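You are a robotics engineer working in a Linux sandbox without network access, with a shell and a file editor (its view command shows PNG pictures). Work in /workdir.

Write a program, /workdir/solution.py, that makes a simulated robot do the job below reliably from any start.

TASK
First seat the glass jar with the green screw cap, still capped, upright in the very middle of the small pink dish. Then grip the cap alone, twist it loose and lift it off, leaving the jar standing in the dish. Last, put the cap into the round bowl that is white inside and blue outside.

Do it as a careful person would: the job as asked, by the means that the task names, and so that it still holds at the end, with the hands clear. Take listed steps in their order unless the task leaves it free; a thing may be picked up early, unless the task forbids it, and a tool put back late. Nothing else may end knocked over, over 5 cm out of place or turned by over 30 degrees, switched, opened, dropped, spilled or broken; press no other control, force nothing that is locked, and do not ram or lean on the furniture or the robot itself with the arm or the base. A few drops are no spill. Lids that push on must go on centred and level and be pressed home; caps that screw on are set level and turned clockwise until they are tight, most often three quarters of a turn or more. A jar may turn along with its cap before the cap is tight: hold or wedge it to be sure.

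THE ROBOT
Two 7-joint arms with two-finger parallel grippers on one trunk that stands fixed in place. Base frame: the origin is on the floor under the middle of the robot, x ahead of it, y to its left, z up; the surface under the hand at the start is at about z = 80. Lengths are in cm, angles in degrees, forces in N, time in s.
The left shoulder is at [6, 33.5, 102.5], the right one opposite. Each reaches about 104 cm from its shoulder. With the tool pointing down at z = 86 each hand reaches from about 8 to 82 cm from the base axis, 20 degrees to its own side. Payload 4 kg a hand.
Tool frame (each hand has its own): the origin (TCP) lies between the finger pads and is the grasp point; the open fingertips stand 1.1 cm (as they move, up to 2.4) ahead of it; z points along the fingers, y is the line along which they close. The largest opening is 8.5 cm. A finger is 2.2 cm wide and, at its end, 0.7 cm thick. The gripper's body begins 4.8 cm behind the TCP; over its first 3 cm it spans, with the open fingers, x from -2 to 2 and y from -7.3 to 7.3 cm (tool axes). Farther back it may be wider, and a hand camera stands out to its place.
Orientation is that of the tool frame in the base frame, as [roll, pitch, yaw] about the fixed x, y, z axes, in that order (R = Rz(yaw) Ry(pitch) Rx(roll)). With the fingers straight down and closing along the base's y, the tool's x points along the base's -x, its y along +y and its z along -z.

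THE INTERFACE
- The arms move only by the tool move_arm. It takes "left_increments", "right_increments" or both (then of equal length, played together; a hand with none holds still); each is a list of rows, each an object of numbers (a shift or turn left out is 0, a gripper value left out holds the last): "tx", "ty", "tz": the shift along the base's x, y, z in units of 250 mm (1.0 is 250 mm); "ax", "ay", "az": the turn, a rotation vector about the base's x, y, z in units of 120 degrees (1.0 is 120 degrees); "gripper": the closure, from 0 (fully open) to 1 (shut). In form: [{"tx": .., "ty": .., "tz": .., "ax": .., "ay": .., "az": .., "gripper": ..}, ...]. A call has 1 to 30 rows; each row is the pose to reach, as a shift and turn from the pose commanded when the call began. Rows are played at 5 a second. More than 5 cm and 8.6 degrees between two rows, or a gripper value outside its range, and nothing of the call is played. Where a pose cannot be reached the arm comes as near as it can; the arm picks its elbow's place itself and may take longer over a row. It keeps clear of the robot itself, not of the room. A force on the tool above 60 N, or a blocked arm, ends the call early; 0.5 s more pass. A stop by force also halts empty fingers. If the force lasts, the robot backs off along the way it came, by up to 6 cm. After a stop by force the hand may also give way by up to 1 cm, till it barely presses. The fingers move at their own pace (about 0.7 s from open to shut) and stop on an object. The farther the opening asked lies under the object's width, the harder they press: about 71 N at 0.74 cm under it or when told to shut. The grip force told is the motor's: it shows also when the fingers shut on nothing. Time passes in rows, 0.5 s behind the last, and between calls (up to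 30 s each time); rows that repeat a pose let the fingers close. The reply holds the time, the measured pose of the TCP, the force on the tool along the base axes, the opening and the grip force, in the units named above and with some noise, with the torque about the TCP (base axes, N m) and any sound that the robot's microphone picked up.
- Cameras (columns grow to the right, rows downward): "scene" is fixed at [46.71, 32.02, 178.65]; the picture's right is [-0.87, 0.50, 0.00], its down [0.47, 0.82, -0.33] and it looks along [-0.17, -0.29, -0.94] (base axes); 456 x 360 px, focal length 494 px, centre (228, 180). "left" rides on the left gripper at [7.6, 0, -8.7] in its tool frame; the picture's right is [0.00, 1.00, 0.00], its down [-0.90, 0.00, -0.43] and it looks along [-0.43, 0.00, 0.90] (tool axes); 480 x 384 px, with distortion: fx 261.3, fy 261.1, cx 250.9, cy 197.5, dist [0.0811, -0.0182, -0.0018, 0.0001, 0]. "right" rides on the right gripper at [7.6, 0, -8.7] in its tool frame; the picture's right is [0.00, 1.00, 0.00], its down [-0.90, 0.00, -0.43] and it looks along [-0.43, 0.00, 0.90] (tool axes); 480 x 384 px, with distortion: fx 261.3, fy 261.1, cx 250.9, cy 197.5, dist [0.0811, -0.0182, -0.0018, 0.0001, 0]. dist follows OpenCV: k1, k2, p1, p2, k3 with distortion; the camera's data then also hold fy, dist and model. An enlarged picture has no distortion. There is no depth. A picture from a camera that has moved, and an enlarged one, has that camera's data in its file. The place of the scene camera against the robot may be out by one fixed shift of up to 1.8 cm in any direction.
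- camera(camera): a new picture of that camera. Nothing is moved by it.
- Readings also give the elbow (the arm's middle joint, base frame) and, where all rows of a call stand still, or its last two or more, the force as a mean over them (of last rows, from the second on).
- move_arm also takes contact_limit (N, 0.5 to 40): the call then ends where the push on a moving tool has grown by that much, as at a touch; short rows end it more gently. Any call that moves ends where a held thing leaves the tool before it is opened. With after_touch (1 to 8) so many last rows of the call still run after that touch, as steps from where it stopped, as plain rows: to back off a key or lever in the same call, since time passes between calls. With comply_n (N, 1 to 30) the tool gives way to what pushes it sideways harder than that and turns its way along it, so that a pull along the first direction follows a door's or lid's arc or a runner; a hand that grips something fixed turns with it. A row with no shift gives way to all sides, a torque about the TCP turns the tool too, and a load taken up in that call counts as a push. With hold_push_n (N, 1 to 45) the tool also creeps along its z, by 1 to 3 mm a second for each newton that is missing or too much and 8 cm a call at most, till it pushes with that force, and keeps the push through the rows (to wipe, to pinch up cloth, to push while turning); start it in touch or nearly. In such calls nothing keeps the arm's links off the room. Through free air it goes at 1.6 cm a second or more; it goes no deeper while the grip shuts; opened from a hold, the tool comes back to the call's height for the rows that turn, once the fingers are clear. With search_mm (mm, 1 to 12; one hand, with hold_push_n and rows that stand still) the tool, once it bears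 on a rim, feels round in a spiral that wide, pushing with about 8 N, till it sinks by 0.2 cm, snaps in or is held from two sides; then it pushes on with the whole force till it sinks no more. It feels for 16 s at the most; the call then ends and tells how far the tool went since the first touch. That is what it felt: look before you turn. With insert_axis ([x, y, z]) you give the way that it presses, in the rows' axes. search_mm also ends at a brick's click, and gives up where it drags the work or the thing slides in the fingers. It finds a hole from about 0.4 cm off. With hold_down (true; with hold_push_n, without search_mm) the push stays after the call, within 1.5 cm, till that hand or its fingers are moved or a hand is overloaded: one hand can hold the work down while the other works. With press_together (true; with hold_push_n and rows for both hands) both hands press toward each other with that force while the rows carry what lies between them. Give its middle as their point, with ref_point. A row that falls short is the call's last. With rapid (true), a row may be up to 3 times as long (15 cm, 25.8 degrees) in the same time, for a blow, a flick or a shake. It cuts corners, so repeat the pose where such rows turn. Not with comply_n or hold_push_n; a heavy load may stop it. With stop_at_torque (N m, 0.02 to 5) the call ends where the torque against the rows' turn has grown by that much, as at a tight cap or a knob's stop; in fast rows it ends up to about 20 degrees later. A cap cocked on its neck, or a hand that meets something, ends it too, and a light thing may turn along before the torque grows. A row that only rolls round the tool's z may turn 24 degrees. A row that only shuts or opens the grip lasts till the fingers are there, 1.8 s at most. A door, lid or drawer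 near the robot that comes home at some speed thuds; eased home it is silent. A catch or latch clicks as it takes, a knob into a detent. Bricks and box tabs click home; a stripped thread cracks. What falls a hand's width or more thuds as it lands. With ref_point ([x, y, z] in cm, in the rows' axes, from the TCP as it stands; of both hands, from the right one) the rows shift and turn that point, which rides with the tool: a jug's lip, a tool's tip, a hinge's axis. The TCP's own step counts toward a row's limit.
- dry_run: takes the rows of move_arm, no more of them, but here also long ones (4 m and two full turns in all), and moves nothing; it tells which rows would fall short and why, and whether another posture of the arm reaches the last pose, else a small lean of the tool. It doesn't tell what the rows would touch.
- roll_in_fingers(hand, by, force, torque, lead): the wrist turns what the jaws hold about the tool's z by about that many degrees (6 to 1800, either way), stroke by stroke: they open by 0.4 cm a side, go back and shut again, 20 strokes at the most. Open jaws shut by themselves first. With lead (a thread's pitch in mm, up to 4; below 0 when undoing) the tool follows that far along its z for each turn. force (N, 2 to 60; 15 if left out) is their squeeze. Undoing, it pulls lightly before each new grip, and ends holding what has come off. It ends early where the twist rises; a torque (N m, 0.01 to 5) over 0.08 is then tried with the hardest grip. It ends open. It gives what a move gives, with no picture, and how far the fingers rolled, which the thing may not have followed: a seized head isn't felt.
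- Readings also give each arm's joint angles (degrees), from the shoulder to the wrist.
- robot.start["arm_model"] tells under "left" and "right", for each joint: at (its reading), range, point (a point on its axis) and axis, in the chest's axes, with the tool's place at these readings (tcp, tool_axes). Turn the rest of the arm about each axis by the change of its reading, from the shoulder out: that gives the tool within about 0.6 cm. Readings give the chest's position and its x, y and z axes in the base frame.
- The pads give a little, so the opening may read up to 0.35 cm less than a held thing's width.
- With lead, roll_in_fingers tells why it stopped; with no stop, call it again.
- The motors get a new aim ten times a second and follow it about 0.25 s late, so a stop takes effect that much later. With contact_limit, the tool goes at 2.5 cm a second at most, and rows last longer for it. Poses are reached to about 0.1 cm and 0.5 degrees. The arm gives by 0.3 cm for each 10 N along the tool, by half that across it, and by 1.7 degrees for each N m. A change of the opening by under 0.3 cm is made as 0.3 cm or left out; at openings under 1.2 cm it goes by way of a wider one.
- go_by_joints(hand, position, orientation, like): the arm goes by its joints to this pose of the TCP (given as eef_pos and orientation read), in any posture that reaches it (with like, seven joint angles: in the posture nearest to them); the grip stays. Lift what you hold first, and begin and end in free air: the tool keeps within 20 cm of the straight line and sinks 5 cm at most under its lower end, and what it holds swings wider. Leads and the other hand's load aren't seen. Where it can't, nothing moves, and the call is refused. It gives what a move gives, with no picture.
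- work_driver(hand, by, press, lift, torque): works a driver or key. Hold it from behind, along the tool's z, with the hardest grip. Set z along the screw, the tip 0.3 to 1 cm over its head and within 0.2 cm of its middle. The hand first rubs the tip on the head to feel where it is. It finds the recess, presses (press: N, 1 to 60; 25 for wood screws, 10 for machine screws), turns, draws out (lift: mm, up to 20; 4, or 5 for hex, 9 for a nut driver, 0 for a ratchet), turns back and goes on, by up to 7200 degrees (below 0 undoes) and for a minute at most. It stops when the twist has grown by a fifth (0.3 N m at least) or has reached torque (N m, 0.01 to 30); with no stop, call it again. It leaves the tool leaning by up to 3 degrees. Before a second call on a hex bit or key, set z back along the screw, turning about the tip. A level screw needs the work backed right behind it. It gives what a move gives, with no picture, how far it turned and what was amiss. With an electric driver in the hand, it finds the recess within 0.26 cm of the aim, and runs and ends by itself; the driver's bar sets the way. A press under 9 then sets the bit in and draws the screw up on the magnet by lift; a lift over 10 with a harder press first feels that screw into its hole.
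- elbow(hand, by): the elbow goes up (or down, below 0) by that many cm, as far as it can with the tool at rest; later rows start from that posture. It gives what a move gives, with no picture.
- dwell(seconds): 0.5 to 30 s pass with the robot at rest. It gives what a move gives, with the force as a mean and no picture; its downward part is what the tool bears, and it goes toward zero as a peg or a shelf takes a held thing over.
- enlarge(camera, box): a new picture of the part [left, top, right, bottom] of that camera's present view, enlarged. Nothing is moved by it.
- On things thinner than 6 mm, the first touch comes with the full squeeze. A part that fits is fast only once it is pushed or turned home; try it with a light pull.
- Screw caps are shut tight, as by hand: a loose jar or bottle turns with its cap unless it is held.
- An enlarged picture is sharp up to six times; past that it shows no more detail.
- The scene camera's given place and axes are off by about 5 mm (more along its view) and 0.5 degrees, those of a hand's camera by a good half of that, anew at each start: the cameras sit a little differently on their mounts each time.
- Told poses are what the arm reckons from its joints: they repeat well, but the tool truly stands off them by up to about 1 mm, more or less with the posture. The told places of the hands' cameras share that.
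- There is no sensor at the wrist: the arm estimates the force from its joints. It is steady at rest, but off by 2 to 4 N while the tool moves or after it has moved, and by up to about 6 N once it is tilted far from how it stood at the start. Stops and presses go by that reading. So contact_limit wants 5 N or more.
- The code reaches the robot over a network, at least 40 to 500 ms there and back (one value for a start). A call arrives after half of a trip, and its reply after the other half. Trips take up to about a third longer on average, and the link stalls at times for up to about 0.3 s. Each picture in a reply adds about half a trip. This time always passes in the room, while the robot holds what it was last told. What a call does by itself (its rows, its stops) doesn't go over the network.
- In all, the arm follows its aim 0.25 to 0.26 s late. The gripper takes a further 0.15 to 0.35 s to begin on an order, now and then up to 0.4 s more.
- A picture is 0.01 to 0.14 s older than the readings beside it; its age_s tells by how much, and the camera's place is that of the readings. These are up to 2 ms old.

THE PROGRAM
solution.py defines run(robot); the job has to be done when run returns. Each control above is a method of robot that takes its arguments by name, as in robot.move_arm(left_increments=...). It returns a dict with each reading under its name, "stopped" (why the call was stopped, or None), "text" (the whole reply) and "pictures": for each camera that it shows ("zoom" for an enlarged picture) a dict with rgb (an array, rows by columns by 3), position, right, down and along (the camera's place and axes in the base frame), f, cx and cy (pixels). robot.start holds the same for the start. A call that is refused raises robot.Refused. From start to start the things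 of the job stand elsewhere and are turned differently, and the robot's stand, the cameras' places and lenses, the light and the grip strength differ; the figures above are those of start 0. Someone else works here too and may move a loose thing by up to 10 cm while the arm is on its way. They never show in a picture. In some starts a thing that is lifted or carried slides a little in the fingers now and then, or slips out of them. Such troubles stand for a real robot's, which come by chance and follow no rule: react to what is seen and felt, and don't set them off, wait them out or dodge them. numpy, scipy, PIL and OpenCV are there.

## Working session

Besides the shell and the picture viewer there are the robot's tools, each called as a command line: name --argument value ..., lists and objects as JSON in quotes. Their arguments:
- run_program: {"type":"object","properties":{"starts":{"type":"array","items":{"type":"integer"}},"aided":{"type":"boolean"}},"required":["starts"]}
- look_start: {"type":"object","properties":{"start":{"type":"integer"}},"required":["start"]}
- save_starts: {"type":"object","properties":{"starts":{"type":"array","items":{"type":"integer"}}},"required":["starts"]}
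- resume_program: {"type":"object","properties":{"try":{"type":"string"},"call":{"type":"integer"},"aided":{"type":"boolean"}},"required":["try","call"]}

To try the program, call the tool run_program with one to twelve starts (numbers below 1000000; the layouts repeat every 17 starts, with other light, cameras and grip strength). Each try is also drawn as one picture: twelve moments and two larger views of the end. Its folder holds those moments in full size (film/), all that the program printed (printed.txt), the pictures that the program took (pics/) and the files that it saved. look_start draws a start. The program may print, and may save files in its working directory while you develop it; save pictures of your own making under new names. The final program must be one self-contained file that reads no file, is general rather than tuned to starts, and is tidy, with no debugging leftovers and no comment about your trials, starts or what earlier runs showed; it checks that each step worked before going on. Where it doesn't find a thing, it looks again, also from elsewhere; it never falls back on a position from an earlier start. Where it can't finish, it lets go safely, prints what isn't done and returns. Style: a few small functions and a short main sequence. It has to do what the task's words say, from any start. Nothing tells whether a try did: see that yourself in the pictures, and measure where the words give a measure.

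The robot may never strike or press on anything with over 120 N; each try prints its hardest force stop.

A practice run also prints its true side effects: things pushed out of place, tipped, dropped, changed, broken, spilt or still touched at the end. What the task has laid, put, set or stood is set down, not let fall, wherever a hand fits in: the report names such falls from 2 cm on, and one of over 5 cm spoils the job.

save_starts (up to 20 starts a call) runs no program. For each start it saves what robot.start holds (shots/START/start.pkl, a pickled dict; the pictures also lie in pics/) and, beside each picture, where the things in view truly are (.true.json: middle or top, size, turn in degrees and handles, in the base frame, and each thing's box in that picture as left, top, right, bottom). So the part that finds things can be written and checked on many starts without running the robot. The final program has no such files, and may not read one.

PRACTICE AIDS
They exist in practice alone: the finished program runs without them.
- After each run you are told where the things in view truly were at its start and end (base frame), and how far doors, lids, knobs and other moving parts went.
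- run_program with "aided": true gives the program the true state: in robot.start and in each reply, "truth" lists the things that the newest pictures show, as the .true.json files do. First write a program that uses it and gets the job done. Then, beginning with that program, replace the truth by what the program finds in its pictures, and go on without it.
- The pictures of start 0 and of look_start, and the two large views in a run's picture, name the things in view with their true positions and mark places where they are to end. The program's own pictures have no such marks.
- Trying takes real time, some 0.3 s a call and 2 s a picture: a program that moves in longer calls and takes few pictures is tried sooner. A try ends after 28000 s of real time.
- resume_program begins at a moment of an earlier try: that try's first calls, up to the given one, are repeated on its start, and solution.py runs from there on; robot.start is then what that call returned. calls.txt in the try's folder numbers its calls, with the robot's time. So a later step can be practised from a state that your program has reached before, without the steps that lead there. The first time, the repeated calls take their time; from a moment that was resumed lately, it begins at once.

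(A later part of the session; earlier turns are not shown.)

```bash
cd /workdir && cat solution.py | sed -n 1,420p
```

```text
"""Seat the capped jar in the pink dish, twist its cap off and put the cap into the bowl.

Lengths are in cm and angles in degrees, in the base frame. A thing's place is
[x, y, z of its top, yaw]. A hand's pose is [x, y, z, heading, dip]: the fingers point along
the heading, dip degrees under level; when they point down, the camera is on the heading's side.
"""
from collections import namedtuple
from contextlib import suppress

import cv2
import numpy as np
from numpy.linalg import norm
from scipy.ndimage import binary_fill_holes
from scipy.spatial.transform import Rotation

# A thing's top is a rounded rectangle (half sizes, corner radius) over a side wall (depth).
Shape = namedtuple("Shape", "name colour half corner depth")
CAP = Shape("cap", "green", (3.08, 3.08), 3.08, 1.5)
CAP_AND_NECK = CAP._replace(depth=1.85)   # from the side, a green ring shows under the cap
CAP_ON_EDGE = Shape("fallen jar", "green", (1.3, 3.08), 0.5, 0.0)
MOUTH = Shape("open jar", "ringed in green", (2.62, 2.62), 2.62, 0.0)
DISH = Shape("dish", "pink", (5.5, 4.0), 0.9, 1.0)
BOWL = Shape("bowl", "white", (7.4, 7.4), 7.4, 0.0)

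TABLE = 80.0
JAR_TOP, SEATED_TOP = TABLE + 11.1, TABLE + 11.5   # of the cap, with the jar outside and in the dish
DISH_RIM, BOWL_RIM, MOUTH_RING = TABLE + 1.8, TABLE + 6.8, TABLE + 9.7
CAP_ON_TABLE, CAP_IN_BOWL, FALLEN_AXIS = TABLE + 1.5, TABLE + 2.3, TABLE + 3.8
LOWEST, CARRY, HOVER, CLEAR, TRAVEL = TABLE + np.array([2.4, 14.7, 17, 23, 32])   # of the TCP
WRIST = 31.0                                       # from the TCP back to the middle of the wrist
LOOKOUTS = np.array([(30, 5), (42, -5), (54, -10), (54, 10), (42, 20), (24, 20), (24, -8)])


class Setback(Exception):
    """A step did not work out."""


# ---------------------------------------------------------------- geometry

def unit(angle):
    """The level unit vector at an angle, or one row for each of several angles."""
    return np.stack([np.cos(np.radians(angle)), np.sin(np.radians(angle))], -1)


def bearing(vector):
    return np.degrees(np.arctan2(vector[..., 1], vector[..., 0]))


def wrapped(angle, period=360):
    return (angle + period / 2) % period - period / 2


def turned(points, angle):
    return points @ np.array([unit(angle), unit(angle + 90)])


def apart(a, b):
    """The level distance between two places."""
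    return norm(np.subtract(a[:2], b[:2]))


def cylinder(xy, radius, heights):
    return np.array([(*xy[:2] + radius * u, z) for u in unit(np.arange(0, 360, 15)) for z in heights])


def tool_rotation(pose):
    return Rotation.from_euler("xyz", [180, pose[4] - 90, pose[3]], degrees=True)


def along_fingers(pose, length):
    return np.add(pose, np.r_[tool_rotation(pose).apply([0, 0, length]), 0, 0])


def path(start, goals, step):
    """Poses at most step apart that lead through the goals, the wrist going straight."""
    wrists = [along_fingers(pose, -WRIST) for pose in (start, *goals)]
    poses = []
    for a, b in zip(wrists, wrists[1:]):
        length = norm((b - a)[:3]) + WRIST * np.radians(norm((b - a)[3:]))
        poses += list(np.linspace(a, b, int(length / step) + 2)[1:])
    return [along_fingers(pose, WRIST) for pose in poses]


# ---------------------------------------------------------------- finding a shape in a picture

def to_pixels(picture, points):
    """Column and row at which the picture shows these points."""
    rays = points - picture["position"]
    depth = np.maximum(rays @ picture["along"], 0.1)
    x, y = rays @ picture["right"] / depth, rays @ picture["down"] / depth
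    k1, k2, p1, p2, k3 = picture.get("dist", np.zeros(5))
    r2 = np.minimum(x * x + y * y, 2.0)
    scale = 1 + r2 * (k1 + r2 * (k2 + r2 * k3))
    u = x * scale + 2 * p1 * x * y + p2 * (r2 + 2 * x * x)
    v = y * scale + 2 * p2 * x * y + p1 * (r2 + 2 * y * y)
    return np.stack([picture["cx"] + picture["f"] * u,
                     picture["cy"] + picture.get("fy", picture["f"]) * v], -1)


def colour_map(picture, colour, blockers):
    """+1 where the picture has the colour, -1 where it has not, NaN behind a convex blocker."""
    rgb = cv2.GaussianBlur(picture["rgb"].astype(np.float32), (0, 0), 0.7) + 4
    red, green, blue = np.log(rgb).transpose(2, 0, 1)
    r, b = red - green, blue - green
    if "green" in colour:
        margins = [-0.22 - r, -0.13 - b, green - np.log(45)]
    elif colour == "mint":
        margins = [-0.01 - r, r + 0.3, -0.02 - b, green - np.median(green) - 0.2]
    elif colour == "pink":
        margins = [b + 0.02, r - 0.05, r + b - 0.14, r - b + 0.1, red - np.log(80)]
    else:   # white: pale, and with nothing much brighter close by
        margins = [0.38 - r + b, r - b + 0.2, 0.2 - abs(r + b), blue - np.median(blue) - 0.2,
                   blue - cv2.dilate(blue, np.ones((15, 15))) + 0.33]
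    signs = np.clip(np.min(margins, axis=0) / 0.04, -1, 1).astype(np.float32)
    if colour == "pink":   # the dish's rim may shine white
        glare = np.clip((rgb.min(2) - 200) / 20, -1, 1)
        signs = np.maximum(signs, np.minimum(glare, cv2.dilate(signs, np.ones((13, 13)))))
    if colour == "ringed in green":
        signs = np.where(binary_fill_holes(signs > 0), -signs, -1)
    for body in blockers:
        corners = np.clip(to_pixels(picture, body), -5000, 5000).astype(np.int32)
        cv2.fillConvexPoly(signs, cv2.convexHull(corners), np.nan)
    return signs


def sample(picture, signs, xy, z):
    """The colour map at a grid of points on the level plane of height z."""
    pixels = to_pixels(picture, np.dstack([xy, np.full(xy.shape[:2], z)])).astype(np.float32)
    return cv2.remap(signs, pixels, None, cv2.INTER_LINEAR, borderValue=np.nan)


def grid(centre, half, step=0.25):
    ticks = np.arange(-round(half / step), round(half / step) + 1) * step
    return np.dstack(np.meshgrid(ticks, ticks)) + centre


def core_point(shape, points):
    """Nearest points of the rectangle which, grown by the corner radius, is the shape."""
    limit = np.array(shape.half) - shape.corner
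    return np.clip(points, -limit, limit)


def rough_fit(picture, signs, shape, z, near, reach):
    """The place at which the shape best covers its colour with none of it just around, or None."""
    size = max(shape.half) + 3
    places = grid(near, reach + size)
    view = np.nan_to_num(np.fmin(sample(picture, signs, places, z),
                                 sample(picture, signs, places, z - shape.depth)))
    best_score, best = 1.0, None
    for yaw in range(0, 180, 180 if shape.half[0] == shape.half[1] else 6):
        local = turned(grid(0, size), -yaw)
        gap = norm(local - core_point(shape, local), axis=2) - shape.corner
        score = (cv2.filter2D(view, -1, np.float32(gap < 0))
                 - 3 * cv2.filter2D(np.maximum(view, 0), -1, np.float32(abs(gap - 0.9) < 0.7)))
        score[abs(places - near).max(2) > reach] = 0
        if score.max() > best_score:
            best_score, best = score.max(), np.r_[places.reshape(-1, 2)[score.argmax()], z, yaw]
    return best


def fine_fit(picture, signs, shape, place):
    """Lay the shape's outline on the colour's edge; None if the two do not agree.

    A round shape's height is fitted too, from its apparent size.
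    """
    around = unit(np.arange(0, 360, 3.0)) * (np.array(shape.half) + 1.5)
    core = core_point(shape, around)
    outward = (around - core) / norm(around - core, axis=1, keepdims=True)
    camera = picture["position"]
    pixel = norm(camera - place[:3]) / picture["f"]
    for reach in np.array([0.7, 0.5, 0.4, 0.25, 0.25]) + 2 * pixel:
        normal = turned(outward, place[3])
        arm = turned(core, place[3]) + shape.corner * normal
        overhang = ((place[:2] + arm - camera[:2]) * normal).sum(1) / (camera[2] - place[2])
        z = place[2] - shape.depth * (overhang < 0)   # facing the camera, the side wall's foot is the edge
        steps = np.linspace(-reach, reach, 31)[None, :, None] * normal[:, None]
        across = sample(picture, signs, place[:2] + arm[:, None] + steps, z[:, None])
        visible = np.isfinite(across[:, 11:]).all(1)   # well inside the outline it may be hidden
        if shape in (DISH, BOWL):   # an inner wall may lie in shade, so the outermost edge counts
            across = np.fmax.accumulate(across[:, ::-1], axis=1)[:, ::-1]
        edge = visible & (across > 0).any(1) & ~(across[:, 0] < 0) & (across[:, -1] < 0)
        if edge.sum() < 12:
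            return None
        miss = shift = np.nan_to_num(across[edge], nan=1).mean(1) * reach
        lever = np.radians(arm[:, 0] * normal[:, 1] - arm[:, 1] * normal[:, 0])
        slopes = np.c_[normal, overhang * (shape is not DISH), lever][edge]
        for _ in range(6):
            weight = 1 / np.hypot(1, miss / (0.05 + pixel))
            change = np.linalg.lstsq(slopes * weight[:, None], shift * weight, rcond=1e-4)[0]
            miss = shift - slopes @ change
        place = place + change
    agreeing = (abs(miss) < 0.03 * shape.half[0] + pixel).sum()
    return place if agreeing >= max(24 if shape is DISH else 34, 0.7 * visible.sum()) else None


def has_crisp_rim(picture, bowl):
    """Whether the brightness drops sharply at the rim, as it does not round a patch of light on the wall."""
    step = 0.15 + 2 * norm(picture["position"] - bowl[:3]) / picture["f"]
    rings = bowl[:2] + np.multiply.outer(BOWL.corner + np.array([-step, step]), unit(np.arange(0, 360, 3)))
    inside, outside = sample(picture, np.log(picture["rgb"][..., 2] + np.float32(4)), rings, bowl[2])
    return (inside - outside > 0.3).sum() >= 26


def find(picture, shape, z, near=(45, 5), reach=32, jar=None, free_z=False):
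    """The place of the shape whose top is at height z, or None. The jar may hide a part of it."""
    blockers = [] if shape.colour == "green" else picture.get("blockers", [])
    if jar is not None:
        blockers = blockers + [cylinder(jar, 3.8, (jar[2], jar[2] - 11.2))]
    signs = colour_map(picture, shape.colour, blockers)
    place = rough_fit(picture, signs, shape, z, np.array(near[:2], float), reach)
    if place is None or shape is CAP_ON_EDGE:
        return place
    place = fine_fit(picture, signs, shape, place)
    if place is None or (shape is BOWL and not has_crisp_rim(picture, place)):
        return None
    camera = picture["position"]
    if abs(place[2] - z) > 1 + 0.06 * (camera[2] - z):
        return None
    if not free_z:
        place[:3] = camera + (place[:3] - camera) * (z - camera[2]) / (place[2] - camera[2])
    return place


# ---------------------------------------------------------------- a hand

class Hand:
    """One arm with its gripper and camera. Both hands share one dict of the latest readings."""

    def __init__(self, robot, name, readings):
        self.robot, self.name, self.readings = robot, name, readings
        self.side = 1 if name == "left" else -1
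        self.shoulder = np.array([6, 33.5 * self.side])
        self.free_azimuth = 25 if name == "left" else 55   # a free way from the shoulder to the table
        self.rest_azimuth = 25 if name == "left" else -12  # out of the other arm's way
        self.mount_error = np.zeros(6)                     # camera's shift and turn (radians), tool axes
        self.shut = False

    def read(self, key):
        return np.array(self.readings[f"{self.name}_{key}"])

    def rotation(self):
        return Rotation.from_euler("xyz", self.read("orientation"), degrees=True)

    def pose(self):
        """The measured pose, its heading wound up as far as the wrist is."""
        position, (x, y, z) = self.read("eef_pos"), self.rotation().as_matrix().T
        wound = self.radial(position) - self.side * self.read("joint angles")[6]
        heading = wound + wrapped(bearing(y) + 90 - wound)
        return np.r_[position, heading, np.degrees(np.arctan2(-z[2], x[2]))]

    def radial(self, place):
        return bearing(place[:2] - self.shoulder)

    def above(self, place, z, turn=0):
        """Fingers down and camera toward the robot, then turned, as far as the wrist allows."""
        heading = np.clip(turn - 180 * self.side, self.radial(place) - 160, self.radial(place) + 160)
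        return np.r_[place[:2], z, heading, 90]

    def facing(self, place, z, heading):
        """Fingers down and at this heading, as nearly as the wrist allows."""
        radial = self.radial(place)
        return np.r_[place[:2], z, radial + np.clip(wrapped(heading - radial), -165, 165), 90]

    def tucked(self, azimuth):
        return np.r_[self.shoulder + 20 * unit(azimuth), TRAVEL + 4, azimuth, 90]

    def levelled(self):
        return np.r_[self.shoulder + 48 * unit(self.free_azimuth), TRAVEL + 20, self.free_azimuth, 0]

    def holds(self, low=5.8, high=6.5):
        """Whether the fingers are shut on something of this width: by default, the cap."""
        return self.shut and low < self.read("width") < high

    def call(self, control, **arguments):
        """Use one of the robot's controls; True if it ran to its end."""
        try:
            self.readings.update(control(**arguments))
        except self.robot.Refused as refusal:
            raise Setback(refusal) from refusal
        return not self.readings["stopped"]

    def play(self, rows, **stops):
        """Play rows of shift and rotation vector; True if they ran to their end."""
        rows = [dict(zip(("tx", "ty", "tz", "ax", "ay", "az"), row))
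                for row in (np.array(rows) / [25, 25, 25, 120, 120, 120]).tolist()]
        return self.call(self.robot.move_arm, **{f"{self.name}_increments": rows}, **stops)

    def follow(self, poses, **stops):
        for first in range(0, len(poses), 20):
            position, undo = self.read("eef_pos"), self.rotation().inv()
            rows = [np.r_[pose[:3] - position, (tool_rotation(pose) * undo).as_rotvec(degrees=True)]
                    for pose in poses[first:first + 20]]
            if not self.play(rows, **stops):
                return False
        return True

    def move(self, *goals, step=4.0, **stops):
        """Go through the goals in free air."""
        if not self.follow(path(self.pose(), goals, step), **stops):
            raise Setback(self.readings["stopped"])
        if norm(self.read("eef_pos") - goals[-1][:3]) > 1.5:
            raise Setback(f"the {self.name} hand fell short of its goal")

    def rise_to(self, z, step=2.0):
        pose = self.pose()
        if pose[2] < z - 0.5:
            self.move(np.r_[pose[:2], z, pose[3:]], step=step)

    def lower_to(self, z):
        """Go down gently, to this height or to a touch."""
        pose = self.pose()
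        self.follow(path(pose, [np.r_[pose[:2], z, pose[3:]]], 0.35), contact_limit=7)

    def nudge(self, up, turn, rows):
        """Shift up and turn about the vertical from the commanded pose, whatever the load."""
        self.play(np.linspace(0, [0, 0, up, 0, 0, turn], rows + 1)[1:])

    def grip(self, closure):
        self.shut = closure == 1
        self.call(self.robot.move_arm, **{f"{self.name}_increments": [{"gripper": closure}]})

    def let_go(self):
        """Set down what the hand holds from above, open the fingers and raise them."""
        if self.holds():
            self.lower_to(LOWEST)
        if self.shut:
            self.grip(0.15)
        self.rise_to(CLEAR)
        self.grip(0)

    def stow(self):
        """Draw back from the table and tuck the arm in on its own side, elbow up."""
        x, y, z, heading, dip = self.pose()
        if dip < 45:
            self.move(self.levelled())
        else:
            self.move(np.r_[min(x, 25), y, max(z, TRAVEL), heading, dip], self.tucked(self.free_azimuth))
        self.swing(self.tucked(self.free_azimuth), -16, 99, 97)
        self.move(self.tucked(self.rest_azimuth))

    def swing(self, pose, lift, elbow, wrist):
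        """Go by the joints to a pose at the free azimuth, with these bends of the arm."""
        if not self.call(self.robot.go_by_joints, hand=self.name, position=pose[:3].tolist(),
                         orientation=[180, pose[4] - 90, pose[3]],
                         like=[-self.side * self.free_azimuth, lift, 0, elbow, 0, wrist, 0]):
            raise Setback(self.readings["stopped"])

    def raise_elbow(self):
        self.call(self.robot.elbow, hand=self.name, by=15)

    def blockers(self):
        """Convex bodies, as points in the tool frame, that stand in the view of the hand's camera."""
        w = self.read("width") / 2
        parts = [(1.4, [(w - 0.15, 2.3), (w + 1.3, 2.3), (w - 0.15, -2.5), (w + 1.8, -2.5)]),
                 (2.1, [(w - 0.4, -1.6), (w + 3.8, -1.6), (1.0, -6.0), (7.5, -7.0)]),
                 (2.1, [(0, -4.4), (3, -4.4), (0, -8), (3, -8)])]
        fingers = [[(x, side * y, z) for y, z in outline for x in (-half, half)]
                   for half, outline in parts for side in (-1, 1)]
        return fingers + [cylinder(np.zeros(2), 3.5, (0, 2.5))] * bool(self.holds())

    def look(self):
        """A picture of the hand's camera, with its mount corrected and its blockers given."""
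        picture, rotation = dict(self.robot.camera(camera=self.name)["pictures"][self.name]), self.rotation()
        shift, turn = rotation.apply(self.mount_error.reshape(2, 3))
        picture["position"] = picture["position"] + shift
        for axis in ("right", "down", "along"):
            picture[axis] = Rotation.from_rotvec(turn).apply(np.array(picture[axis]))
        picture["blockers"] = [self.read("eef_pos") + rotation.apply(body) for body in self.blockers()]
        return picture


# ---------------------------------------------------------------- looking for things

def views(hand):
    """Pictures from where the hand is, from the scene camera and then from the lookouts."""
    yield hand.look()
    yield hand.robot.camera(camera="scene")["pictures"]["scene"]
    hand.rise_to(CLEAR)
    for lookout in LOOKOUTS:
        if apart(lookout, hand.shoulder) < 58:
            hand.move(hand.above(lookout, TRAVEL))
            yield hand.look()


def search(hand, shape, *heights, jar=None):
    """The place of a thing anywhere on the table."""
    for picture in views(hand):
        for z in heights:
            place = find(picture, shape, z, jar=jar)
            if place is not None:
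                return place
    raise Setback(f"the {shape.name} is not to be seen")


def search_fallen_cap(hand):
    """The place of the cap when the jar lies on its side, its yaw toward the mints in the jar."""
    for picture in views(hand):
        cap = find(picture, CAP_ON_EDGE, FALLEN_AXIS)
        if cap is not None:
            mint, yaws = colour_map(picture, "mint", []), cap[3] + np.array([0, 180])
            shares = [np.mean(sample(picture, mint, grid(middle, 4.5), cap[2]) > 0)
                      for middle in cap[:2] + 7 * unit(yaws)]
            if max(shares) > 0.01:
                return np.r_[cap[:3], yaws[np.argmax(shares)]]
    raise Setback("the jar is not to be seen")


def spot(picture, shape, last, **options):
    """The present place of a thing, at or near its last one."""
    place = find(picture, shape, last[2], last, 12, **options)
    if place is None:
        raise Setback(f"the {shape.name} is not where it was expected")
    return place


def calibrate(hand, cap):
    """Find how the hand's camera sits on its mount, from several views of the cap."""
    slopes, seen = [], []
    for z, aside, turn in ((HOVER, 0, 0), (HOVER, 6, 90), (CLEAR, 6, 90), (CLEAR, 9, 0), (CLEAR, 0, 0)):
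        hand.move(hand.above(cap[:2] + (0, aside), z, turn))
```

```bash
cd /workdir && cat solution.py | sed -n 420,830p
```

```text
        hand.move(hand.above(cap[:2] + (0, aside), z, turn))
        picture, axes = hand.look(), hand.rotation().as_matrix()
        place = spot(picture, CAP, cap)
        if apart(place, cap) > 2:
            raise Setback("the jar has moved")
        ray = place[:3] - picture["position"]
        onto_plane = np.c_[np.eye(2), -ray[:2] / ray[2]]
        slopes.append(np.c_[np.eye(2), -onto_plane @ axes, -onto_plane @ np.cross(axes.T, ray).T])
        seen.append(place[:2])
    slopes, seen = np.vstack(slopes), np.concatenate(seen)
    restraint = np.diag([0, 0, 0.1, 0.1, 0.1, 6, 6, 6])   # on the cap's place, the shift and the turn
    fit = np.linalg.lstsq(np.r_[slopes, restraint], np.r_[seen, np.zeros(8)], rcond=None)[0]
    if abs(slopes @ fit - seen).max() > 0.25:
        raise Setback("the views of the cap do not agree")
    hand.mount_error = fit[2:]


# ---------------------------------------------------------------- step 1: the jar into the dish

def grip_cap(hand, cap):
    """Come down on the cap, turned as the hand now is, and shut the fingers on it."""
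    attitude = hand.pose()[3:]
    for z in (cap[2] + 6, max(cap[2] + 0.3, LOWEST)):
        cap = spot(hand.look(), CAP, cap)
        hand.move(np.r_[cap[:2], hand.pose()[2], attitude])
        hand.move(np.r_[cap[:2], z, attitude], contact_limit=10)
    if apart(spot(hand.look(), CAP, cap), cap) > 0.7:
        raise Setback("the cap is not between the fingers")
    hand.grip(1)
    if not hand.holds():
        raise Setback("the fingers missed the cap")


def carry(hand, goal, bowl):
    """Carry what the hand holds to this pose: low, round the bowl and straight for the last stretch."""
    hand.rise_to(CARRY, step=1)
    start = hand.pose()
    if apart(start, goal) > 10:
        near_goal = goal + np.r_[10 * unit(bearing(start - goal)), 0, 0, 0]
        way = np.array(path(start, [near_goal], 2.5))
        offsets = way[:, :2] - bowl[:2]
        way[:, :2] = bowl[:2] + offsets * np.maximum(1, 13 / norm(offsets, axis=1, keepdims=True))
        hand.move(*way)
    hand.move(goal)


def set_aside(hand, places):
    """Set what the hand holds from above down on a free spot of the table, and let go."""
    if hand.holds():
        carry(hand, hand.above(places["free"], CARRY), places["bowl"])
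    hand.let_go()


def stand_up(hand, free):
    """Take the fallen jar by its cap, swing it upright over the free spot and set it down."""
    hand.move(hand.above(LOOKOUTS[0], TRAVEL))
    cap = search_fallen_cap(hand)
    hand.move(hand.facing(LOOKOUTS[0], TRAVEL, cap[3]))
    for _ in range(2):
        hand.move(hand.facing(cap, CLEAR, cap[3]), contact_limit=15)
        seen = spot(hand.look(), CAP_ON_EDGE, cap)
        cap = np.r_[seen[:3], cap[3] + wrapped(seen[3] - cap[3], 180)]
    for z in (CLEAR, FALLEN_AXIS + 0.6):
        hand.move(hand.facing(cap, z, cap[3]), contact_limit=10)
    hand.grip(1)
    if not hand.holds():
        raise Setback("the fingers missed the cap of the fallen jar")
    hand.rise_to(CARRY, step=1)
    heading = hand.radial(free) + 122
    pose = hand.facing(free[:2] - 3.5 * unit(heading), CARRY, heading)
    hand.move(np.r_[pose[:3], hand.pose()[3:]], *[pose + [0, 0, 0, 0, lean] for lean in range(0, 71, 14)])
    hand.let_go()   # this near to upright, the jar rocks onto its foot
    hand.move(pose + [0, 0, TRAVEL - CARRY, 0, 0])


def upright_cap(hand, places):
    """The place of the cap on the standing jar; a jar that has fallen over is stood up first."""
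    hand.move(hand.above(LOOKOUTS[0], TRAVEL))
    try:
        return search(hand, CAP, JAR_TOP)
    except Setback:
        if "free" not in places:
            raise
    stand_up(hand, places["free"])
    return search(hand, CAP, JAR_TOP)


def over_dish(hand, dish, z):
    """A pose over the dish with the camera over one of its short sides."""
    return hand.above(dish, z, min(wrapped(dish[3] - 50, 180) + 50, 100))


def jar_and_dish(hand, top, dish):
    """The places of the jar under the hand and of the dish, from one picture."""
    picture = hand.look()
    jar = spot(picture, CAP, np.r_[hand.pose()[:2], top], free_z=True)
    return jar, spot(picture, DISH, dish, jar=jar)


def centre_over_dish(hand, places):
    """Bring the held jar over the dish and tell the pose that would seat it."""
    way = np.full(2, np.inf)
    for _ in range(6):
        if norm(way) > 2:
            carry(hand, over_dish(hand, places["dish"], CARRY), places["bowl"])
        else:
            hand.move(np.r_[hand.pose()[:2] + way, CARRY, hand.pose()[3], 90], step=1)
        pose = hand.pose()
        jar, places["dish"] = jar_and_dish(hand, pose[2] - 0.3, places["dish"])
        way = places["dish"][:2] - jar[:2]
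        if norm(way) < 0.4:
            return np.r_[pose[:3] + np.r_[way, SEATED_TOP - jar[2]], pose[3], 90]
    raise Setback("the jar does not come over the middle of the dish")


def lower_into_dish(hand, seat, dish):
    """Lower the jar to the dish's floor; the dish is barely wider, so after a touch of its rim aim aside."""
    for aside in 0.06 * np.array([0, 2, -2, 4, -4, 1, -1, 3, -3, 6, -6]):
        hand.move(seat + np.r_[aside * unit(dish[3] + 90), 1.9, 0, 0], step=1)
        hand.lower_to(seat[2] - 1)
        if not hand.holds():
            raise Setback("the jar slipped out of the fingers")
        if hand.pose()[2] < seat[2] + 0.55:
            return
    raise Setback("the jar does not go down into the dish")


def seated(hand, places):
    """Whether the jar under the hand stands in the middle of the dish; if so, its place is noted."""
    with suppress(Setback):
        jar, places["dish"] = jar_and_dish(hand, SEATED_TOP, places["dish"])
        if apart(jar, places["dish"]) < 0.3 and abs(jar[2] - SEATED_TOP) < 0.6:
            places["jar"] = np.r_[jar[:2], SEATED_TOP, 0]
    return "jar" in places


def seat_jar(hand, places):
    """Stand the capped jar in the middle of the dish."""
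    was_seated = places.pop("jar", None) is not None
    set_aside(hand, places)
    if not hand.mount_error.any():
        calibrate(hand, upright_cap(hand, places))
    cap = upright_cap(hand, places)
    if "dish" in places and apart(cap, places["dish"]) < 11:
        hand.move(over_dish(hand, np.r_[cap[:3], places["dish"][3]], HOVER))
        if was_seated and seated(hand, places):
            return
        grip_cap(hand, cap)   # it may lean on the rim, so it goes back onto the table first
        set_aside(hand, places)
        cap = upright_cap(hand, places)
    places.setdefault("free", cap)
    dish = search(hand, DISH, DISH_RIM, jar=cap)
    places["bowl"] = search(hand, BOWL, BOWL_RIM, jar=cap)
    hand.move(over_dish(hand, dish, CLEAR))
    places["dish"] = spot(hand.look(), DISH, dish, jar=cap)
    hand.move(hand.above(cap, CLEAR))
    grip_cap(hand, cap)
    seat = centre_over_dish(hand, places)
    lower_into_dish(hand, seat, places["dish"])
    hand.grip(0)
    hand.rise_to(HOVER)
    if not seated(hand, places):
        raise Setback("the jar is not seated in the middle of the dish")


# ---------------------------------------------------------------- step 2: the cap off the jar

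def share_work(left, right, jar, bowl):
    """The hand that twists, the hand that holds and its heading, with room enough for both."""
    def merit(choice):
        twister, holder, heading = choice
        usual, middle, span = (-65, 10, 40) if holder is left else (45, 50, 25)
        wrists = jar[:2] - np.outer([29.6, 37.1], unit(heading)) - holder.shoulder
        palm = jar[:2] - np.outer(np.arange(0, 13, 2), unit(heading))
        room = min(66 - apart(jar, twister.shoulder),                             # reach
                   (135 - abs(wrapped(heading + 180 - twister.radial(jar)))) / 3,  # range of the wrist
                   (span - abs(bearing(wrists) - middle).max()) / 3,              # free way for the arm
                   norm(wrists, axis=1).min() - 27,                               # bend of the elbow
                   norm(palm - bowl[:2], axis=1).min() - 13.5)                    # gap to the bowl
        return min(room, 2) - abs(heading - usual) / 50
    return max([(left, right, heading) for heading in range(0, 90, 2)]
               + [(right, left, heading) for heading in range(-104, -20, 2)], key=merit)


def side_poses(jar, heading):
    """Poses of the holding hand: high up, just before the jar, and round its body."""
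    around = along_fingers(np.r_[jar[:2], TABLE + 5.8, heading, 20], -0.5)
    before = along_fingers(around, -8)
    return along_fingers(before, -6) + [0, 0, 16, 0, 0], before, around


def hold_jar(hand, jar, heading):
    """Take the seated jar by its body, from the side."""
    high, before, around = side_poses(jar, heading)
    for pose, stops in ((high, {}), (before, {"contact_limit": 15})):
        hand.move(pose, **stops)
        if apart(spot(hand.look(), CAP_AND_NECK, jar), jar) > 2:
            raise Setback("the jar has moved")
    hand.move(around, step=1, contact_limit=10)
    hand.grip(1)
    if not hand.holds(6.5, 7.6):
        raise Setback("the fingers missed the jar")


def release_jar(hand, jar):
    """Let go of the jar's body and go back the way the hand came."""
    high, before, around = side_poses(jar, hand.pose()[3])
    if hand.shut and hand.pose()[2] > around[2] + 0.3:   # the jar has been pulled up
        hand.follow(path(hand.pose(), [around], 0.35), contact_limit=7)
    hand.grip(0)
    for pose, step in ((before, 1), (high, 4)):
        if hand.pose()[2] < pose[2] - 0.5:
            hand.move(pose, step=step)
    hand.stow()


def seat_and_hold_jar(left, right, places):
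    """Seat the jar and take it by its body; tell the hand that is to twist and the one that holds."""
    right.stow()
    left.stow()
    persist(seat_jar, left, places)
    jar = places["jar"]
    left.move(left.above(LOOKOUTS[0], TRAVEL))
    places["bowl"] = search(left, BOWL, BOWL_RIM, jar=jar)
    twister, holder, heading = share_work(left, right, jar, places["bowl"])
    left.stow()
    holder.move(holder.tucked(holder.free_azimuth))
    holder.swing(holder.levelled(), -18, 128, -20)
    try:
        hold_jar(holder, jar, heading)
    except Setback:
        release_jar(holder, jar)
        raise
    return twister, holder


def come_over_jar(hand, jar, holder):
    """Bring the open hand over the held jar, with its camera over the holding hand."""
    over = hand.facing(jar, CLEAR, holder.pose()[3] + 180)
    if apart(hand.pose(), jar) < 5:
        hand.let_go()
        hand.move(over)
    else:
        short_of_jar = hand.shoulder + max(apart(jar, hand.shoulder) - 20, 20) * unit(hand.radial(jar))
        hand.move(hand.tucked(hand.free_azimuth), np.r_[short_of_jar, TRAVEL, over[3:]], over)
    hand.raise_elbow()


def lifts_off(hand):
    """Pull the cap up in short steps; if its thread still holds it, go back down."""
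    for pulled in (0.5, 1.0, 1.5, 2.0):
        hand.nudge(0.5, 0, 3)
        if not hand.holds():
            raise Setback("the cap slipped out of the fingers")
        if hand.read("force")[2] < -6:
            hand.nudge(0.1 - pulled, 0, 3)
            return False
    return True


def unscrew(hand, pose):
    """Turn the cap anticlockwise stroke by stroke, till a light pull lifts it off."""
    for stroke in range(8):
        hand.move(pose + [0, 0, 0.04 * stroke, -36, 0], step=4.4)
        hand.grip(1)
        if not hand.holds():
            raise Setback("the fingers missed the cap")
        hand.nudge(0.05, 72, 9 if stroke else 16)
        pose[:2] = hand.pose()[:2]   # the cap draws the hand toward its axis
        if lifts_off(hand):
            hand.nudge(2, -36, 8)
            return
        hand.grip(0.1)
    raise Setback("the cap does not come off")


def take_cap_off(hand, jar, holder):
    """Grip the cap of the held jar, twist it loose and lift it off, unless the jar is open already."""
    come_over_jar(hand, jar, holder)
    picture = hand.look()
    if find(picture, MOUTH, MOUTH_RING, jar, 2) is not None:
        return
    if not hand.mount_error.any():   # the jar's known place sets this hand's camera right
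        seen = spot(picture, CAP, jar, free_z=True)
        hand.mount_error[:3] = hand.rotation().inv().apply(jar[:3] - seen[:3])
        picture = hand.look()
    pose = np.r_[spot(picture, CAP, jar)[:2], SEATED_TOP + 0.5, hand.pose()[3], 90]
    hand.grip(0.1)
    hand.move(pose, step=1, contact_limit=10)
    unscrew(hand, pose)


# ---------------------------------------------------------------- step 3: the cap into the bowl

def reach_over(hand, place, z, obstacles):
    """A pose over the place from which the hand can go down past these (place, radius) obstacles."""
    fingers, camera = [(0, -5), (0, 5)], [(6, 0), (10, 0)]
    outline = np.array(fingers + [(x, y) for x in (-2, 2) for y in (-7.5, 0, 7.5)] + camera)
    heights = LOWEST + np.repeat([0, 2, 7], [2, 6, 2])

    def merit(turn):
        points = place[:2] + turned(outline, hand.above(place, z, turn)[3])
        gaps = [norm(points - other[:2], axis=1)[heights < other[2] + 1].min() - radius
                for other, radius in obstacles]
        return min(3, *gaps) - abs(turn + 20) / 100
    lean = np.clip(1.3 * (apart(place, hand.shoulder) - 52), 0, 25)
    return hand.above(place, z, max(range(-90, 91, 10), key=merit)) + [0, 0, 0, 0, lean]


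def fetch_cap(hand, places):
    """Pick the cap up again from where it fell; False if it lies in the bowl."""
    hand.let_go()
    cap = search(hand, CAP, CAP_ON_TABLE, SEATED_TOP)
    places["bowl"] = search(hand, BOWL, BOWL_RIM, jar=places["jar"])
    if apart(cap, places["bowl"]) < 5:
        return False
    hand.move(reach_over(hand, cap, CLEAR, [(places["jar"], 3.6), (places["bowl"], 7.5)]))
    grip_cap(hand, cap)
    hand.rise_to(CARRY + 1, step=0.5)
    return True


def centre_over_bowl(hand, places):
    """Bring the held cap over the middle of the bowl."""
    hand.raise_elbow()
    for _ in range(5):
        try:
            hand.move(reach_over(hand, places["bowl"], CARRY, [(places["jar"], 3.6)]), step=3)
        finally:   # also after a stop, so that the next try does not go the same way blindly
            places["bowl"] = search(hand, BOWL, BOWL_RIM, jar=places["jar"])
        if apart(hand.pose(), places["bowl"]) < 0.4:
            return
    raise Setback("the cap does not come over the middle of the bowl")


def put_cap_in_bowl(hand, places):
    """Lay the cap on the floor of the bowl."""
    if not hand.holds() and not fetch_cap(hand, places):
        return
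    centre_over_bowl(hand, places)
    hand.lower_to(CAP_IN_BOWL + 0.9)
    if hand.pose()[2] > CAP_IN_BOWL + 2.5:
        hand.rise_to(CARRY)
        raise Setback("the cap did not come down to the floor of the bowl")
    hand.grip(0.2)
    hand.let_go()
    cap = spot(hand.look(), CAP, np.r_[places["bowl"][:2], CAP_IN_BOWL])
    if apart(cap, search(hand, BOWL, BOWL_RIM, jar=places["jar"])) > 4:
        raise Setback("the cap is not in the bowl")


# ---------------------------------------------------------------- the job

def persist(step, *args, tries=6):
    """Do a step, beginning it anew after a setback."""
    for tries_left in reversed(range(tries)):
        try:
            return step(*args)
        except Setback as setback:
            if not tries_left:
                raise
            print("Trying again:", setback)


def check_jar(hand, jar):
    """See that the jar stands open in the middle of the dish."""
    for turn in (0, 50, -50):
        hand.move(hand.above(jar, CLEAR, turn))
        picture = hand.look()
        with suppress(Setback):
            jar = np.r_[spot(picture, MOUTH, np.r_[jar[:2], MOUTH_RING])[:2], SEATED_TOP]
            if apart(jar, spot(picture, DISH, np.r_[jar[:2], DISH_RIM], jar=jar)) < 0.7:
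                return
    raise Setback("the open jar is not to be seen in the middle of the dish")


def give_up(hands, places, steps_done, reason):
    """Let go safely and tell what is left to do."""
    steps = ["seat the jar in the dish", "twist its cap off", "put the cap into the bowl",
             "see that the jar is still seated and draw back"]
    print(f"Giving up: {reason}. Not done: {'; '.join(steps[steps_done:])}.")
    for hand in hands:
        with suppress(Setback):
            set_aside(hand, places)


def run(robot):
    readings = dict(robot.start)
    left, right = Hand(robot, "left", readings), Hand(robot, "right", readings)
    places = {}   # where the dish, the seated jar, the bowl and a free spot were last seen
    steps_done = 0
    try:
        twister, holder = persist(seat_and_hold_jar, left, right, places, tries=2)
        try:
            persist(take_cap_off, twister, places["jar"], holder, tries=3)
            steps_done = 2
        finally:
            persist(release_jar, holder, places["jar"], tries=2)
        persist(put_cap_in_bowl, twister, places)
        steps_done = 3
        check_jar(twister, places["jar"])
        twister.stow()
        print("Done: the open jar stands in the dish and its cap lies in the bowl.")
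    except Setback as setback:
        give_up((left, right), places, max(steps_done, int("jar" in places)), setback)
```

```bash
cd /workdir && cat dev/ov.py | head -60; cat dev/seq.py; python3 dev/seq.py 051_start3014 051_start3018; ls runs/051_start3018/pics runs/051_start3014/film
```

```text
import sys,json,cv2,numpy as np
sys.path.insert(0,'/workdir/dev'); import main as M
from scipy.spatial.transform import Rotation
def load(f,width=8.5,mount=None):
    j=json.load(open(f[:-4]+'.json')); p={k:(np.array(v) if isinstance(v,list) else v) for k,v in j.items()}
    p['rgb']=cv2.imread(f)[...,::-1].copy()
    if 'scene' not in f:
        A=np.array([[0,1,0],[-0.9026,0,-0.4305],[-0.4305,0,0.9026]]).T   # cam axes in tool
        R=np.column_stack([p['right'],p['down'],p['along']])@A.T; P=p['position']-R@[7.6,0,-8.7]
        h=M.Hand(None,'left',{'left_width':width}); h.shut=width<6.6
        p['blockers']=[P+np.array(b)@R.T for b in h.blockers()]; p['tcp']=P; p['R']=R
        if mount is not None:
            p['position']=p['position']+R@mount[:3]
            for a in ('right','down','along'): p[a]=Rotation.from_rotvec(R@np.radians(mount[3:])).apply(p[a])
    return p
def overlay(p,colour,k=1.5):
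    im=p['rgb'][...,::-1].copy(); s=M.colour_map(p,colour,p.get('blockers',[]))
    m=np.dstack([np.where(np.isnan(s),128,(np.nan_to_num(s)+1)*127)]*3).astype(np.uint8); m[np.isnan(s)]=(128,0,0)
    im=cv2.resize(im,(720,576)); m=cv2.resize(m,(720,576))
    return np.hstack([im,m])
if __name__=='__main__':
    a=sys.argv[1:]; cv2.imwrite('/workdir/dev/a.png',np.vstack([overlay(load(a[k],float(a[k+1])),a[k+2]) for k in range(0,len(a),3)]))
import sys,glob; sys.path.insert(0,'/workdir/dev')
from ov import *
np.set_printoptions(precision=2,suppress=True)
for run in sys.argv[1:]:
    print('==',run)
    for f in sorted(glob.glob('/workdir/runs/%s/pics/*left.png'%run))[1:]:
        p=load(f); held=abs(p['tcp'][2]-94.7)<.3
        if held: p=load(f,6.05)
        if p['R'][2,2]>-.9: continue
        jar=None
        for z in ([p['tcp'][2]-.3] if held else [M.SEATED_TOP]):
            jar=M.find(p,M.CAP,z,p['tcp'],14,free_z=True)
        d=M.find(p,M.DISH,M.DISH_RIM,p['tcp'],20,jar=jar)
        print(f[-12:-4],'tcp',p['tcp'],'held' if held else '','cap',None if jar is None else jar[:3],'dish',d)
== 051_start3014
017_left tcp [ 30.     5.05 111.95]  cap None dish None
020_left tcp [47.3   7.26 96.99]  cap [48.    7.18 90.6 ] dish [53.38 18.83 81.8  85.82]
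023_left tcp [47.52 13.14 96.83]  cap [48.01  7.37 90.45] dish [53.54 19.01 81.8  86.04]
025_left tcp [ 47.45  13.21 102.96]  cap [48.02  7.37 90.52] dish [53.57 19.17 81.8  86.34]
028_left tcp [ 47.41  16.18 102.92]  cap [48.02  7.32 90.7 ] dish [53.48 19.16 81.8  86.5 ]
030_left tcp [ 47.48   7.27 102.96]  cap [47.99  7.19 90.65] dish [53.47 19.02 81.8  85.99]
032_left tcp [ 29.96   5.02 111.87]  cap None dish None
034_left tcp [ 29.95   5.01 111.88]  cap None dish None
035_left tcp [ 29.95   5.01 111.88]  cap None dish None
038_left tcp [ 53.62  19.37 102.94]  cap [47.82  7.22 89.87] dish [53.76 19.24 81.8  86.49]
040_left tcp [ 47.85   7.19 102.94]  cap [48.01  7.16 90.64] dish [53.47 18.98 81.8  86.04]
044_left tcp [47.9   7.24 97.  ]  cap [48.04  7.17 90.58] dish [53.43 18.82 81.8  85.82]
048_left tcp [47.94  7.27 91.35]  cap [47.99  7.19 90.59] dish [53.34 18.69 81.8  86.29]
056_left tcp [53.72 19.3  94.55] held cap [53.76 19.39 93.73] dish [53.7  19.34 81.8  86.47]
062_left tcp [53.71 19.26 96.87]  cap [53.71 19.53 90.8 ] dish [53.84 19.37 81.8  86.53]
065_left tcp [ 29.96   4.99 111.97]  cap None dish None
086_left tcp [ 53.61  19.42 103.05]  cap [53.79 19.35 91.04] dish None
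135_left tcp [36.9  -7.79 94.62] held cap [37.2  -7.95 95.64] dish None
142_left tcp [ 36.87  -7.81 102.86]  cap None dish None
143_left tcp [ 36.87  -7.8  102.86]  cap None dish None
145_left tcp [ 53.57  19.33 102.95]  cap None dish None
== 051_start3018
016_left tcp [ 29.98   4.98 112.01]  cap None dish None
019_left tcp [48.93  2.03 96.8 ]  cap [49.4   2.07 90.71] dish [53.79 20.85 81.8  90.11]
021_left tcp [48.98  8.01 96.98]  cap [49.49  1.95 90.63] dish [54.08 20.68 81.8  90.05]
023_left tcp [ 48.92   7.96 102.99]  cap [49.52  1.92 90.73] dish [54.14 20.76 81.8  90.23]
026_left tcp [ 48.94  11.03 102.81]  cap [49.39  2.15 90.81] dish [53.89 21.02 81.8  89.97]
028_left tcp [ 48.99   1.93 102.97]  cap [49.41  2.06 90.71] dish [53.86 20.85 81.8  89.99]
030_left tcp [ 30.     5.12 111.89]  cap None dish None
031_left tcp [ 30.01   5.12 111.89]  cap None dish None
032_left tcp [ 30.     5.12 111.89]  cap None dish None
035_left tcp [ 54.4   21.09 102.86]  cap None dish [54.19 20.97 81.8  89.85]
038_left tcp [ 49.43   1.76 103.  ]  cap [49.4   2.03 90.75] dish [53.88 20.83 81.8  90.05]
041_left tcp [49.49  2.02 96.97]  cap [49.43  2.09 90.69] dish [53.81 20.89 81.8  90.3 ]
045_left tcp [49.5   2.09 91.24]  cap [49.41  2.13 90.71] dish [55.25 19.32 81.8   0.87]
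053_left tcp [54.23 21.15 94.67] held cap [54.14 21.07 94.07] dish [54.15 21.03 81.8  90.14]
062_left tcp [54.05 21.17 96.89]  cap [56.7  21.26 91.01] dish [56.62 21.11 81.8  89.83]
066_left tcp [ 29.99   5.04 111.87]  cap None dish None
086_left tcp [ 56.64  21.38 102.97]  cap [56.77 21.17 91.06] dish None
131_left tcp [ 45.64 -15.74  94.59] held cap None dish None
138_left tcp [ 45.57 -15.75 102.89]  cap None dish None
139_left tcp [ 45.57 -15.75 102.89]  cap None dish None
142_left tcp [ 56.74  21.32 102.88]  cap None dish None
runs/051_start3014/film:
00_0s.png
01_24s.png
02_42s.png
03_58s.png
04_77s.png
05_97s.png
06_111s.png
07_141s.png
08_175s.png
09_208s.png
10_250s.png
11_288s.png

runs/051_start3018/pics:
000_left.json
000_left.png
000_right.json
000_right.png
000_scene.json
000_scene.png
016_left.json
016_left.png
019_left.json
019_left.png
021_left.json
021_left.png
023_left.json
023_left.png
026_left.json
026_left.png
028_left.json
028_left.png
030_left.json
030_left.png
031_left.json
031_left.png
032_left.json
032_left.png
035_left.json
035_left.png
038_left.json
038_left.png
041_left.json
041_left.png
045_left.json
045_left.png
053_left.json
053_left.png
062_left.json
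062_left.png
066_left.json
066_left.png
076_right.json
076_right.png
079_right.json
079_right.png
086_left.json
086_left.png
131_left.json
131_left.png
138_left.json
138_left.png
139_left.json
139_left.png
142_left.json
142_left.png
```

View /workdir/runs/051_start3014/film.png

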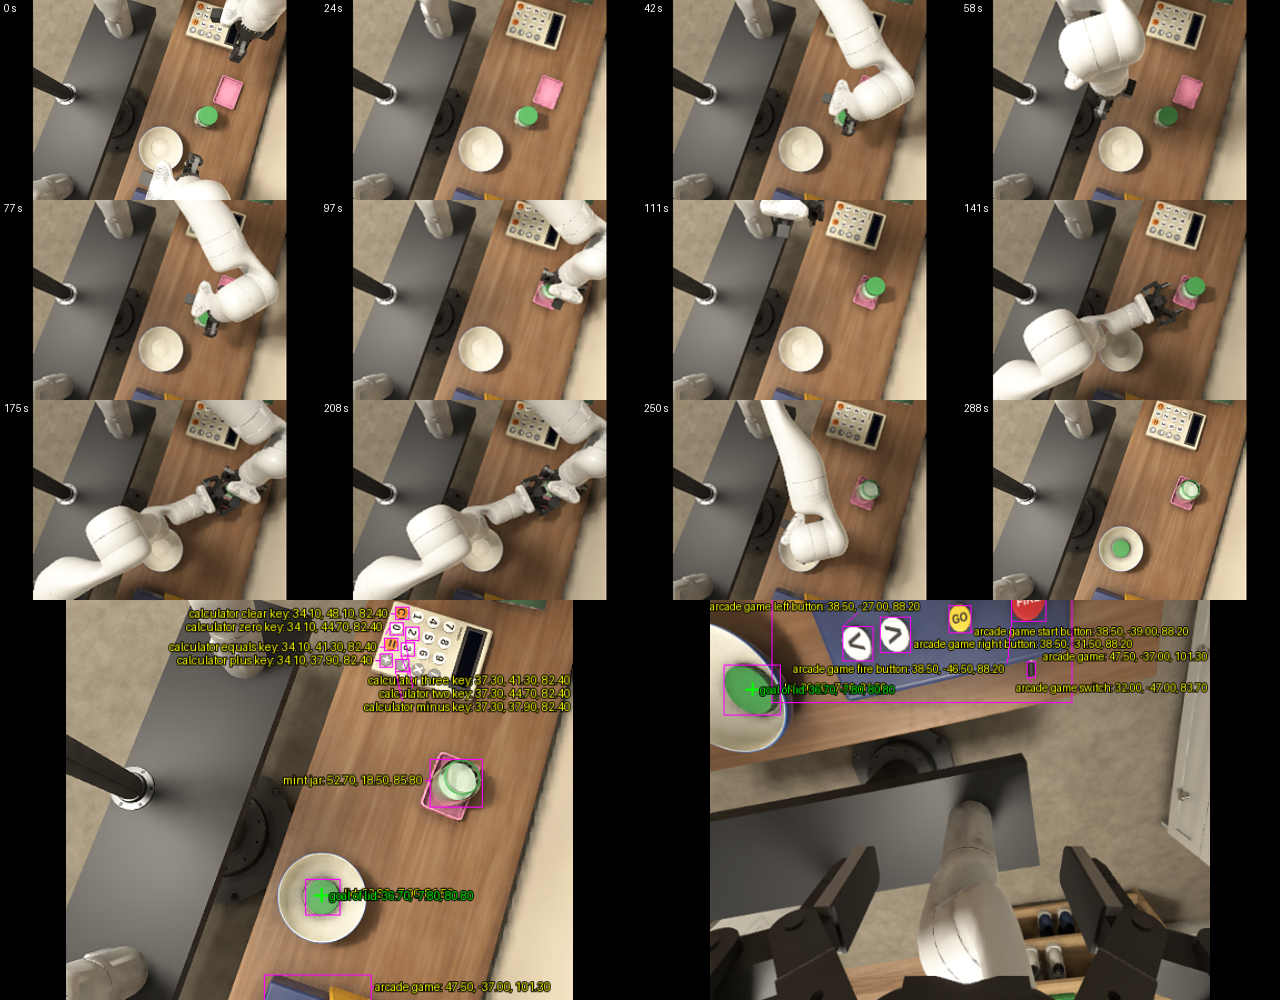

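View /workdir/runs/051_start3018/film.png

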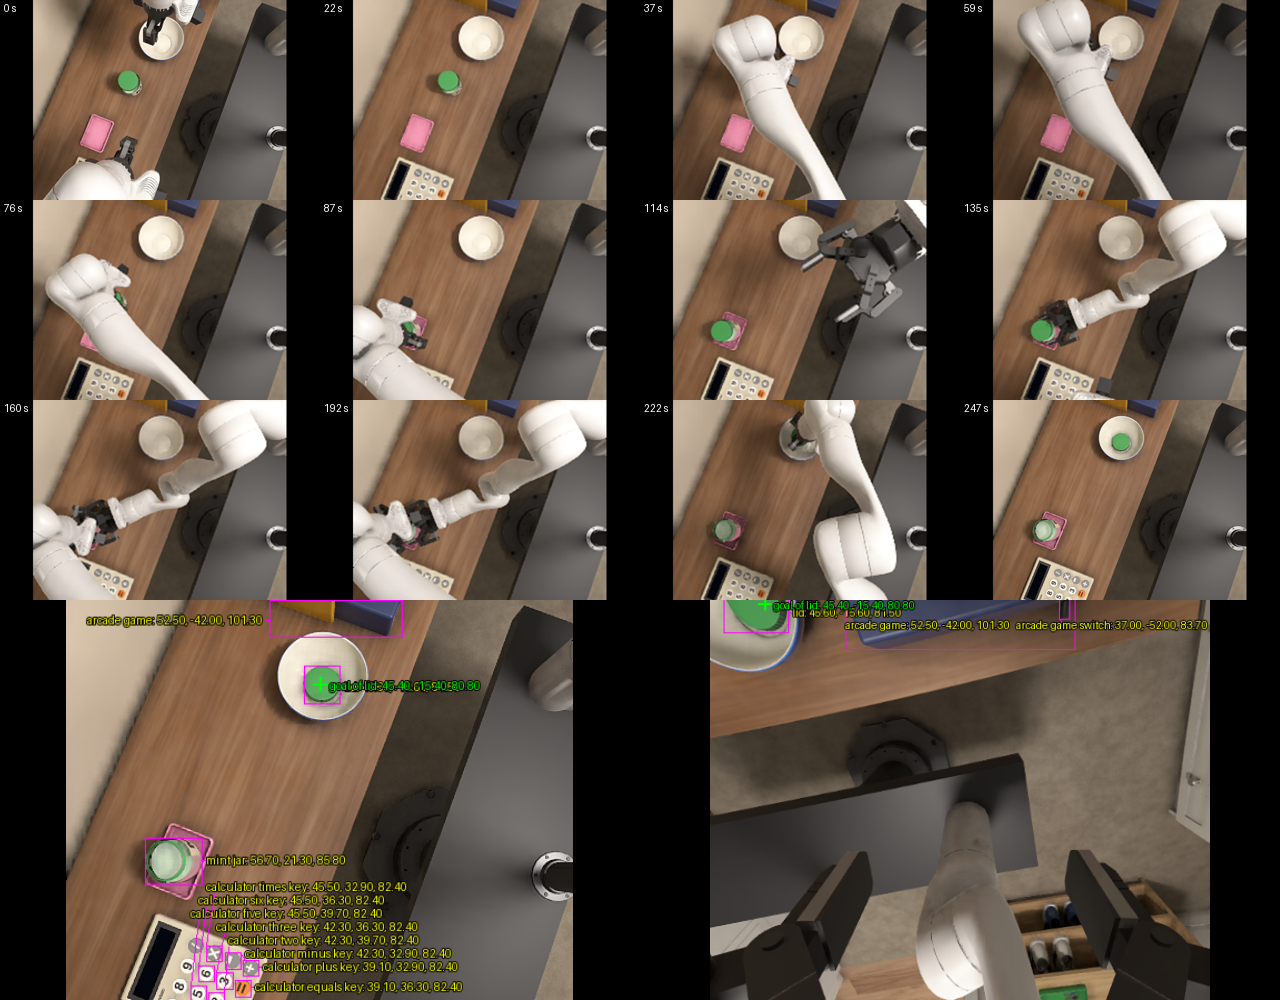

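```bash
cd /workdir && sed -n 50,68p runs/051_start3018/calls.txt | cut -c1-420; echo; sed -n 74,146p runs/051_start3014/calls.txt | cut -c1-200
```

```text
50 91.8 s move_arm
51 92.6 s move_arm
52 92.7 s camera
53 97.3 s move_arm
54 101.7 s move_arm
55 102.5 s go_by_joints
56 103.3 s move_arm
57 106.9 s move_arm
58 113.5 s go_by_joints
59 115.9 s move_arm
60 116.0 s camera
61 124.2 s move_arm
62 124.3 s camera
63 128.2 s move_arm
64 130.0 s move_arm
65 134.6 s move_arm
66 139.0 s move_arm
67 139.8 s elbow
68 139.9 s camera

74 180.0 s move_arm
75 183.5 s move_arm
76 185.7 s move_arm
77 188.3 s move_arm
78 189.8 s move_arm
79 191.3 s move_arm
80 192.9 s move_arm
81 194.3 s move_arm
82 197.1 s move_arm
83 199.3 s move_arm
84 202.0 s move_arm
85 203.5 s move_arm
86 205.0 s move_arm
87 206.4 s move_arm
88 208.0 s move_arm
89 210.7 s move_arm
90 212.9 s move_arm
91 215.5 s move_arm
92 217.0 s move_arm
93 218.5 s move_arm
94 219.9 s move_arm
95 221.5 s move_arm
96 224.0 s move_arm
97 225.5 s move_arm
98 228.1 s move_arm
99 230.1 s move_arm
100 232.8 s move_arm
101 239.7 s go_by_joints
102 243.6 s move_arm
103 245.0 s elbow
104 249.9 s move_arm
105 252.1 s move_arm
106 252.5 s camera
107 257.6 s move_arm
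108 261.1 s move_arm
109 262.6 s move_arm
110 265.5 s move_arm
111 267.0 s move_arm
112 267.4 s camera
113 268.1 s camera
114 272.3 s move_arm
115 272.7 s camera
116 277.9 s move_arm
117 282.8 s move_arm
118 283.9 s move_arm
119 286.0 s go_by_joints
120 287.8 s move_arm
```

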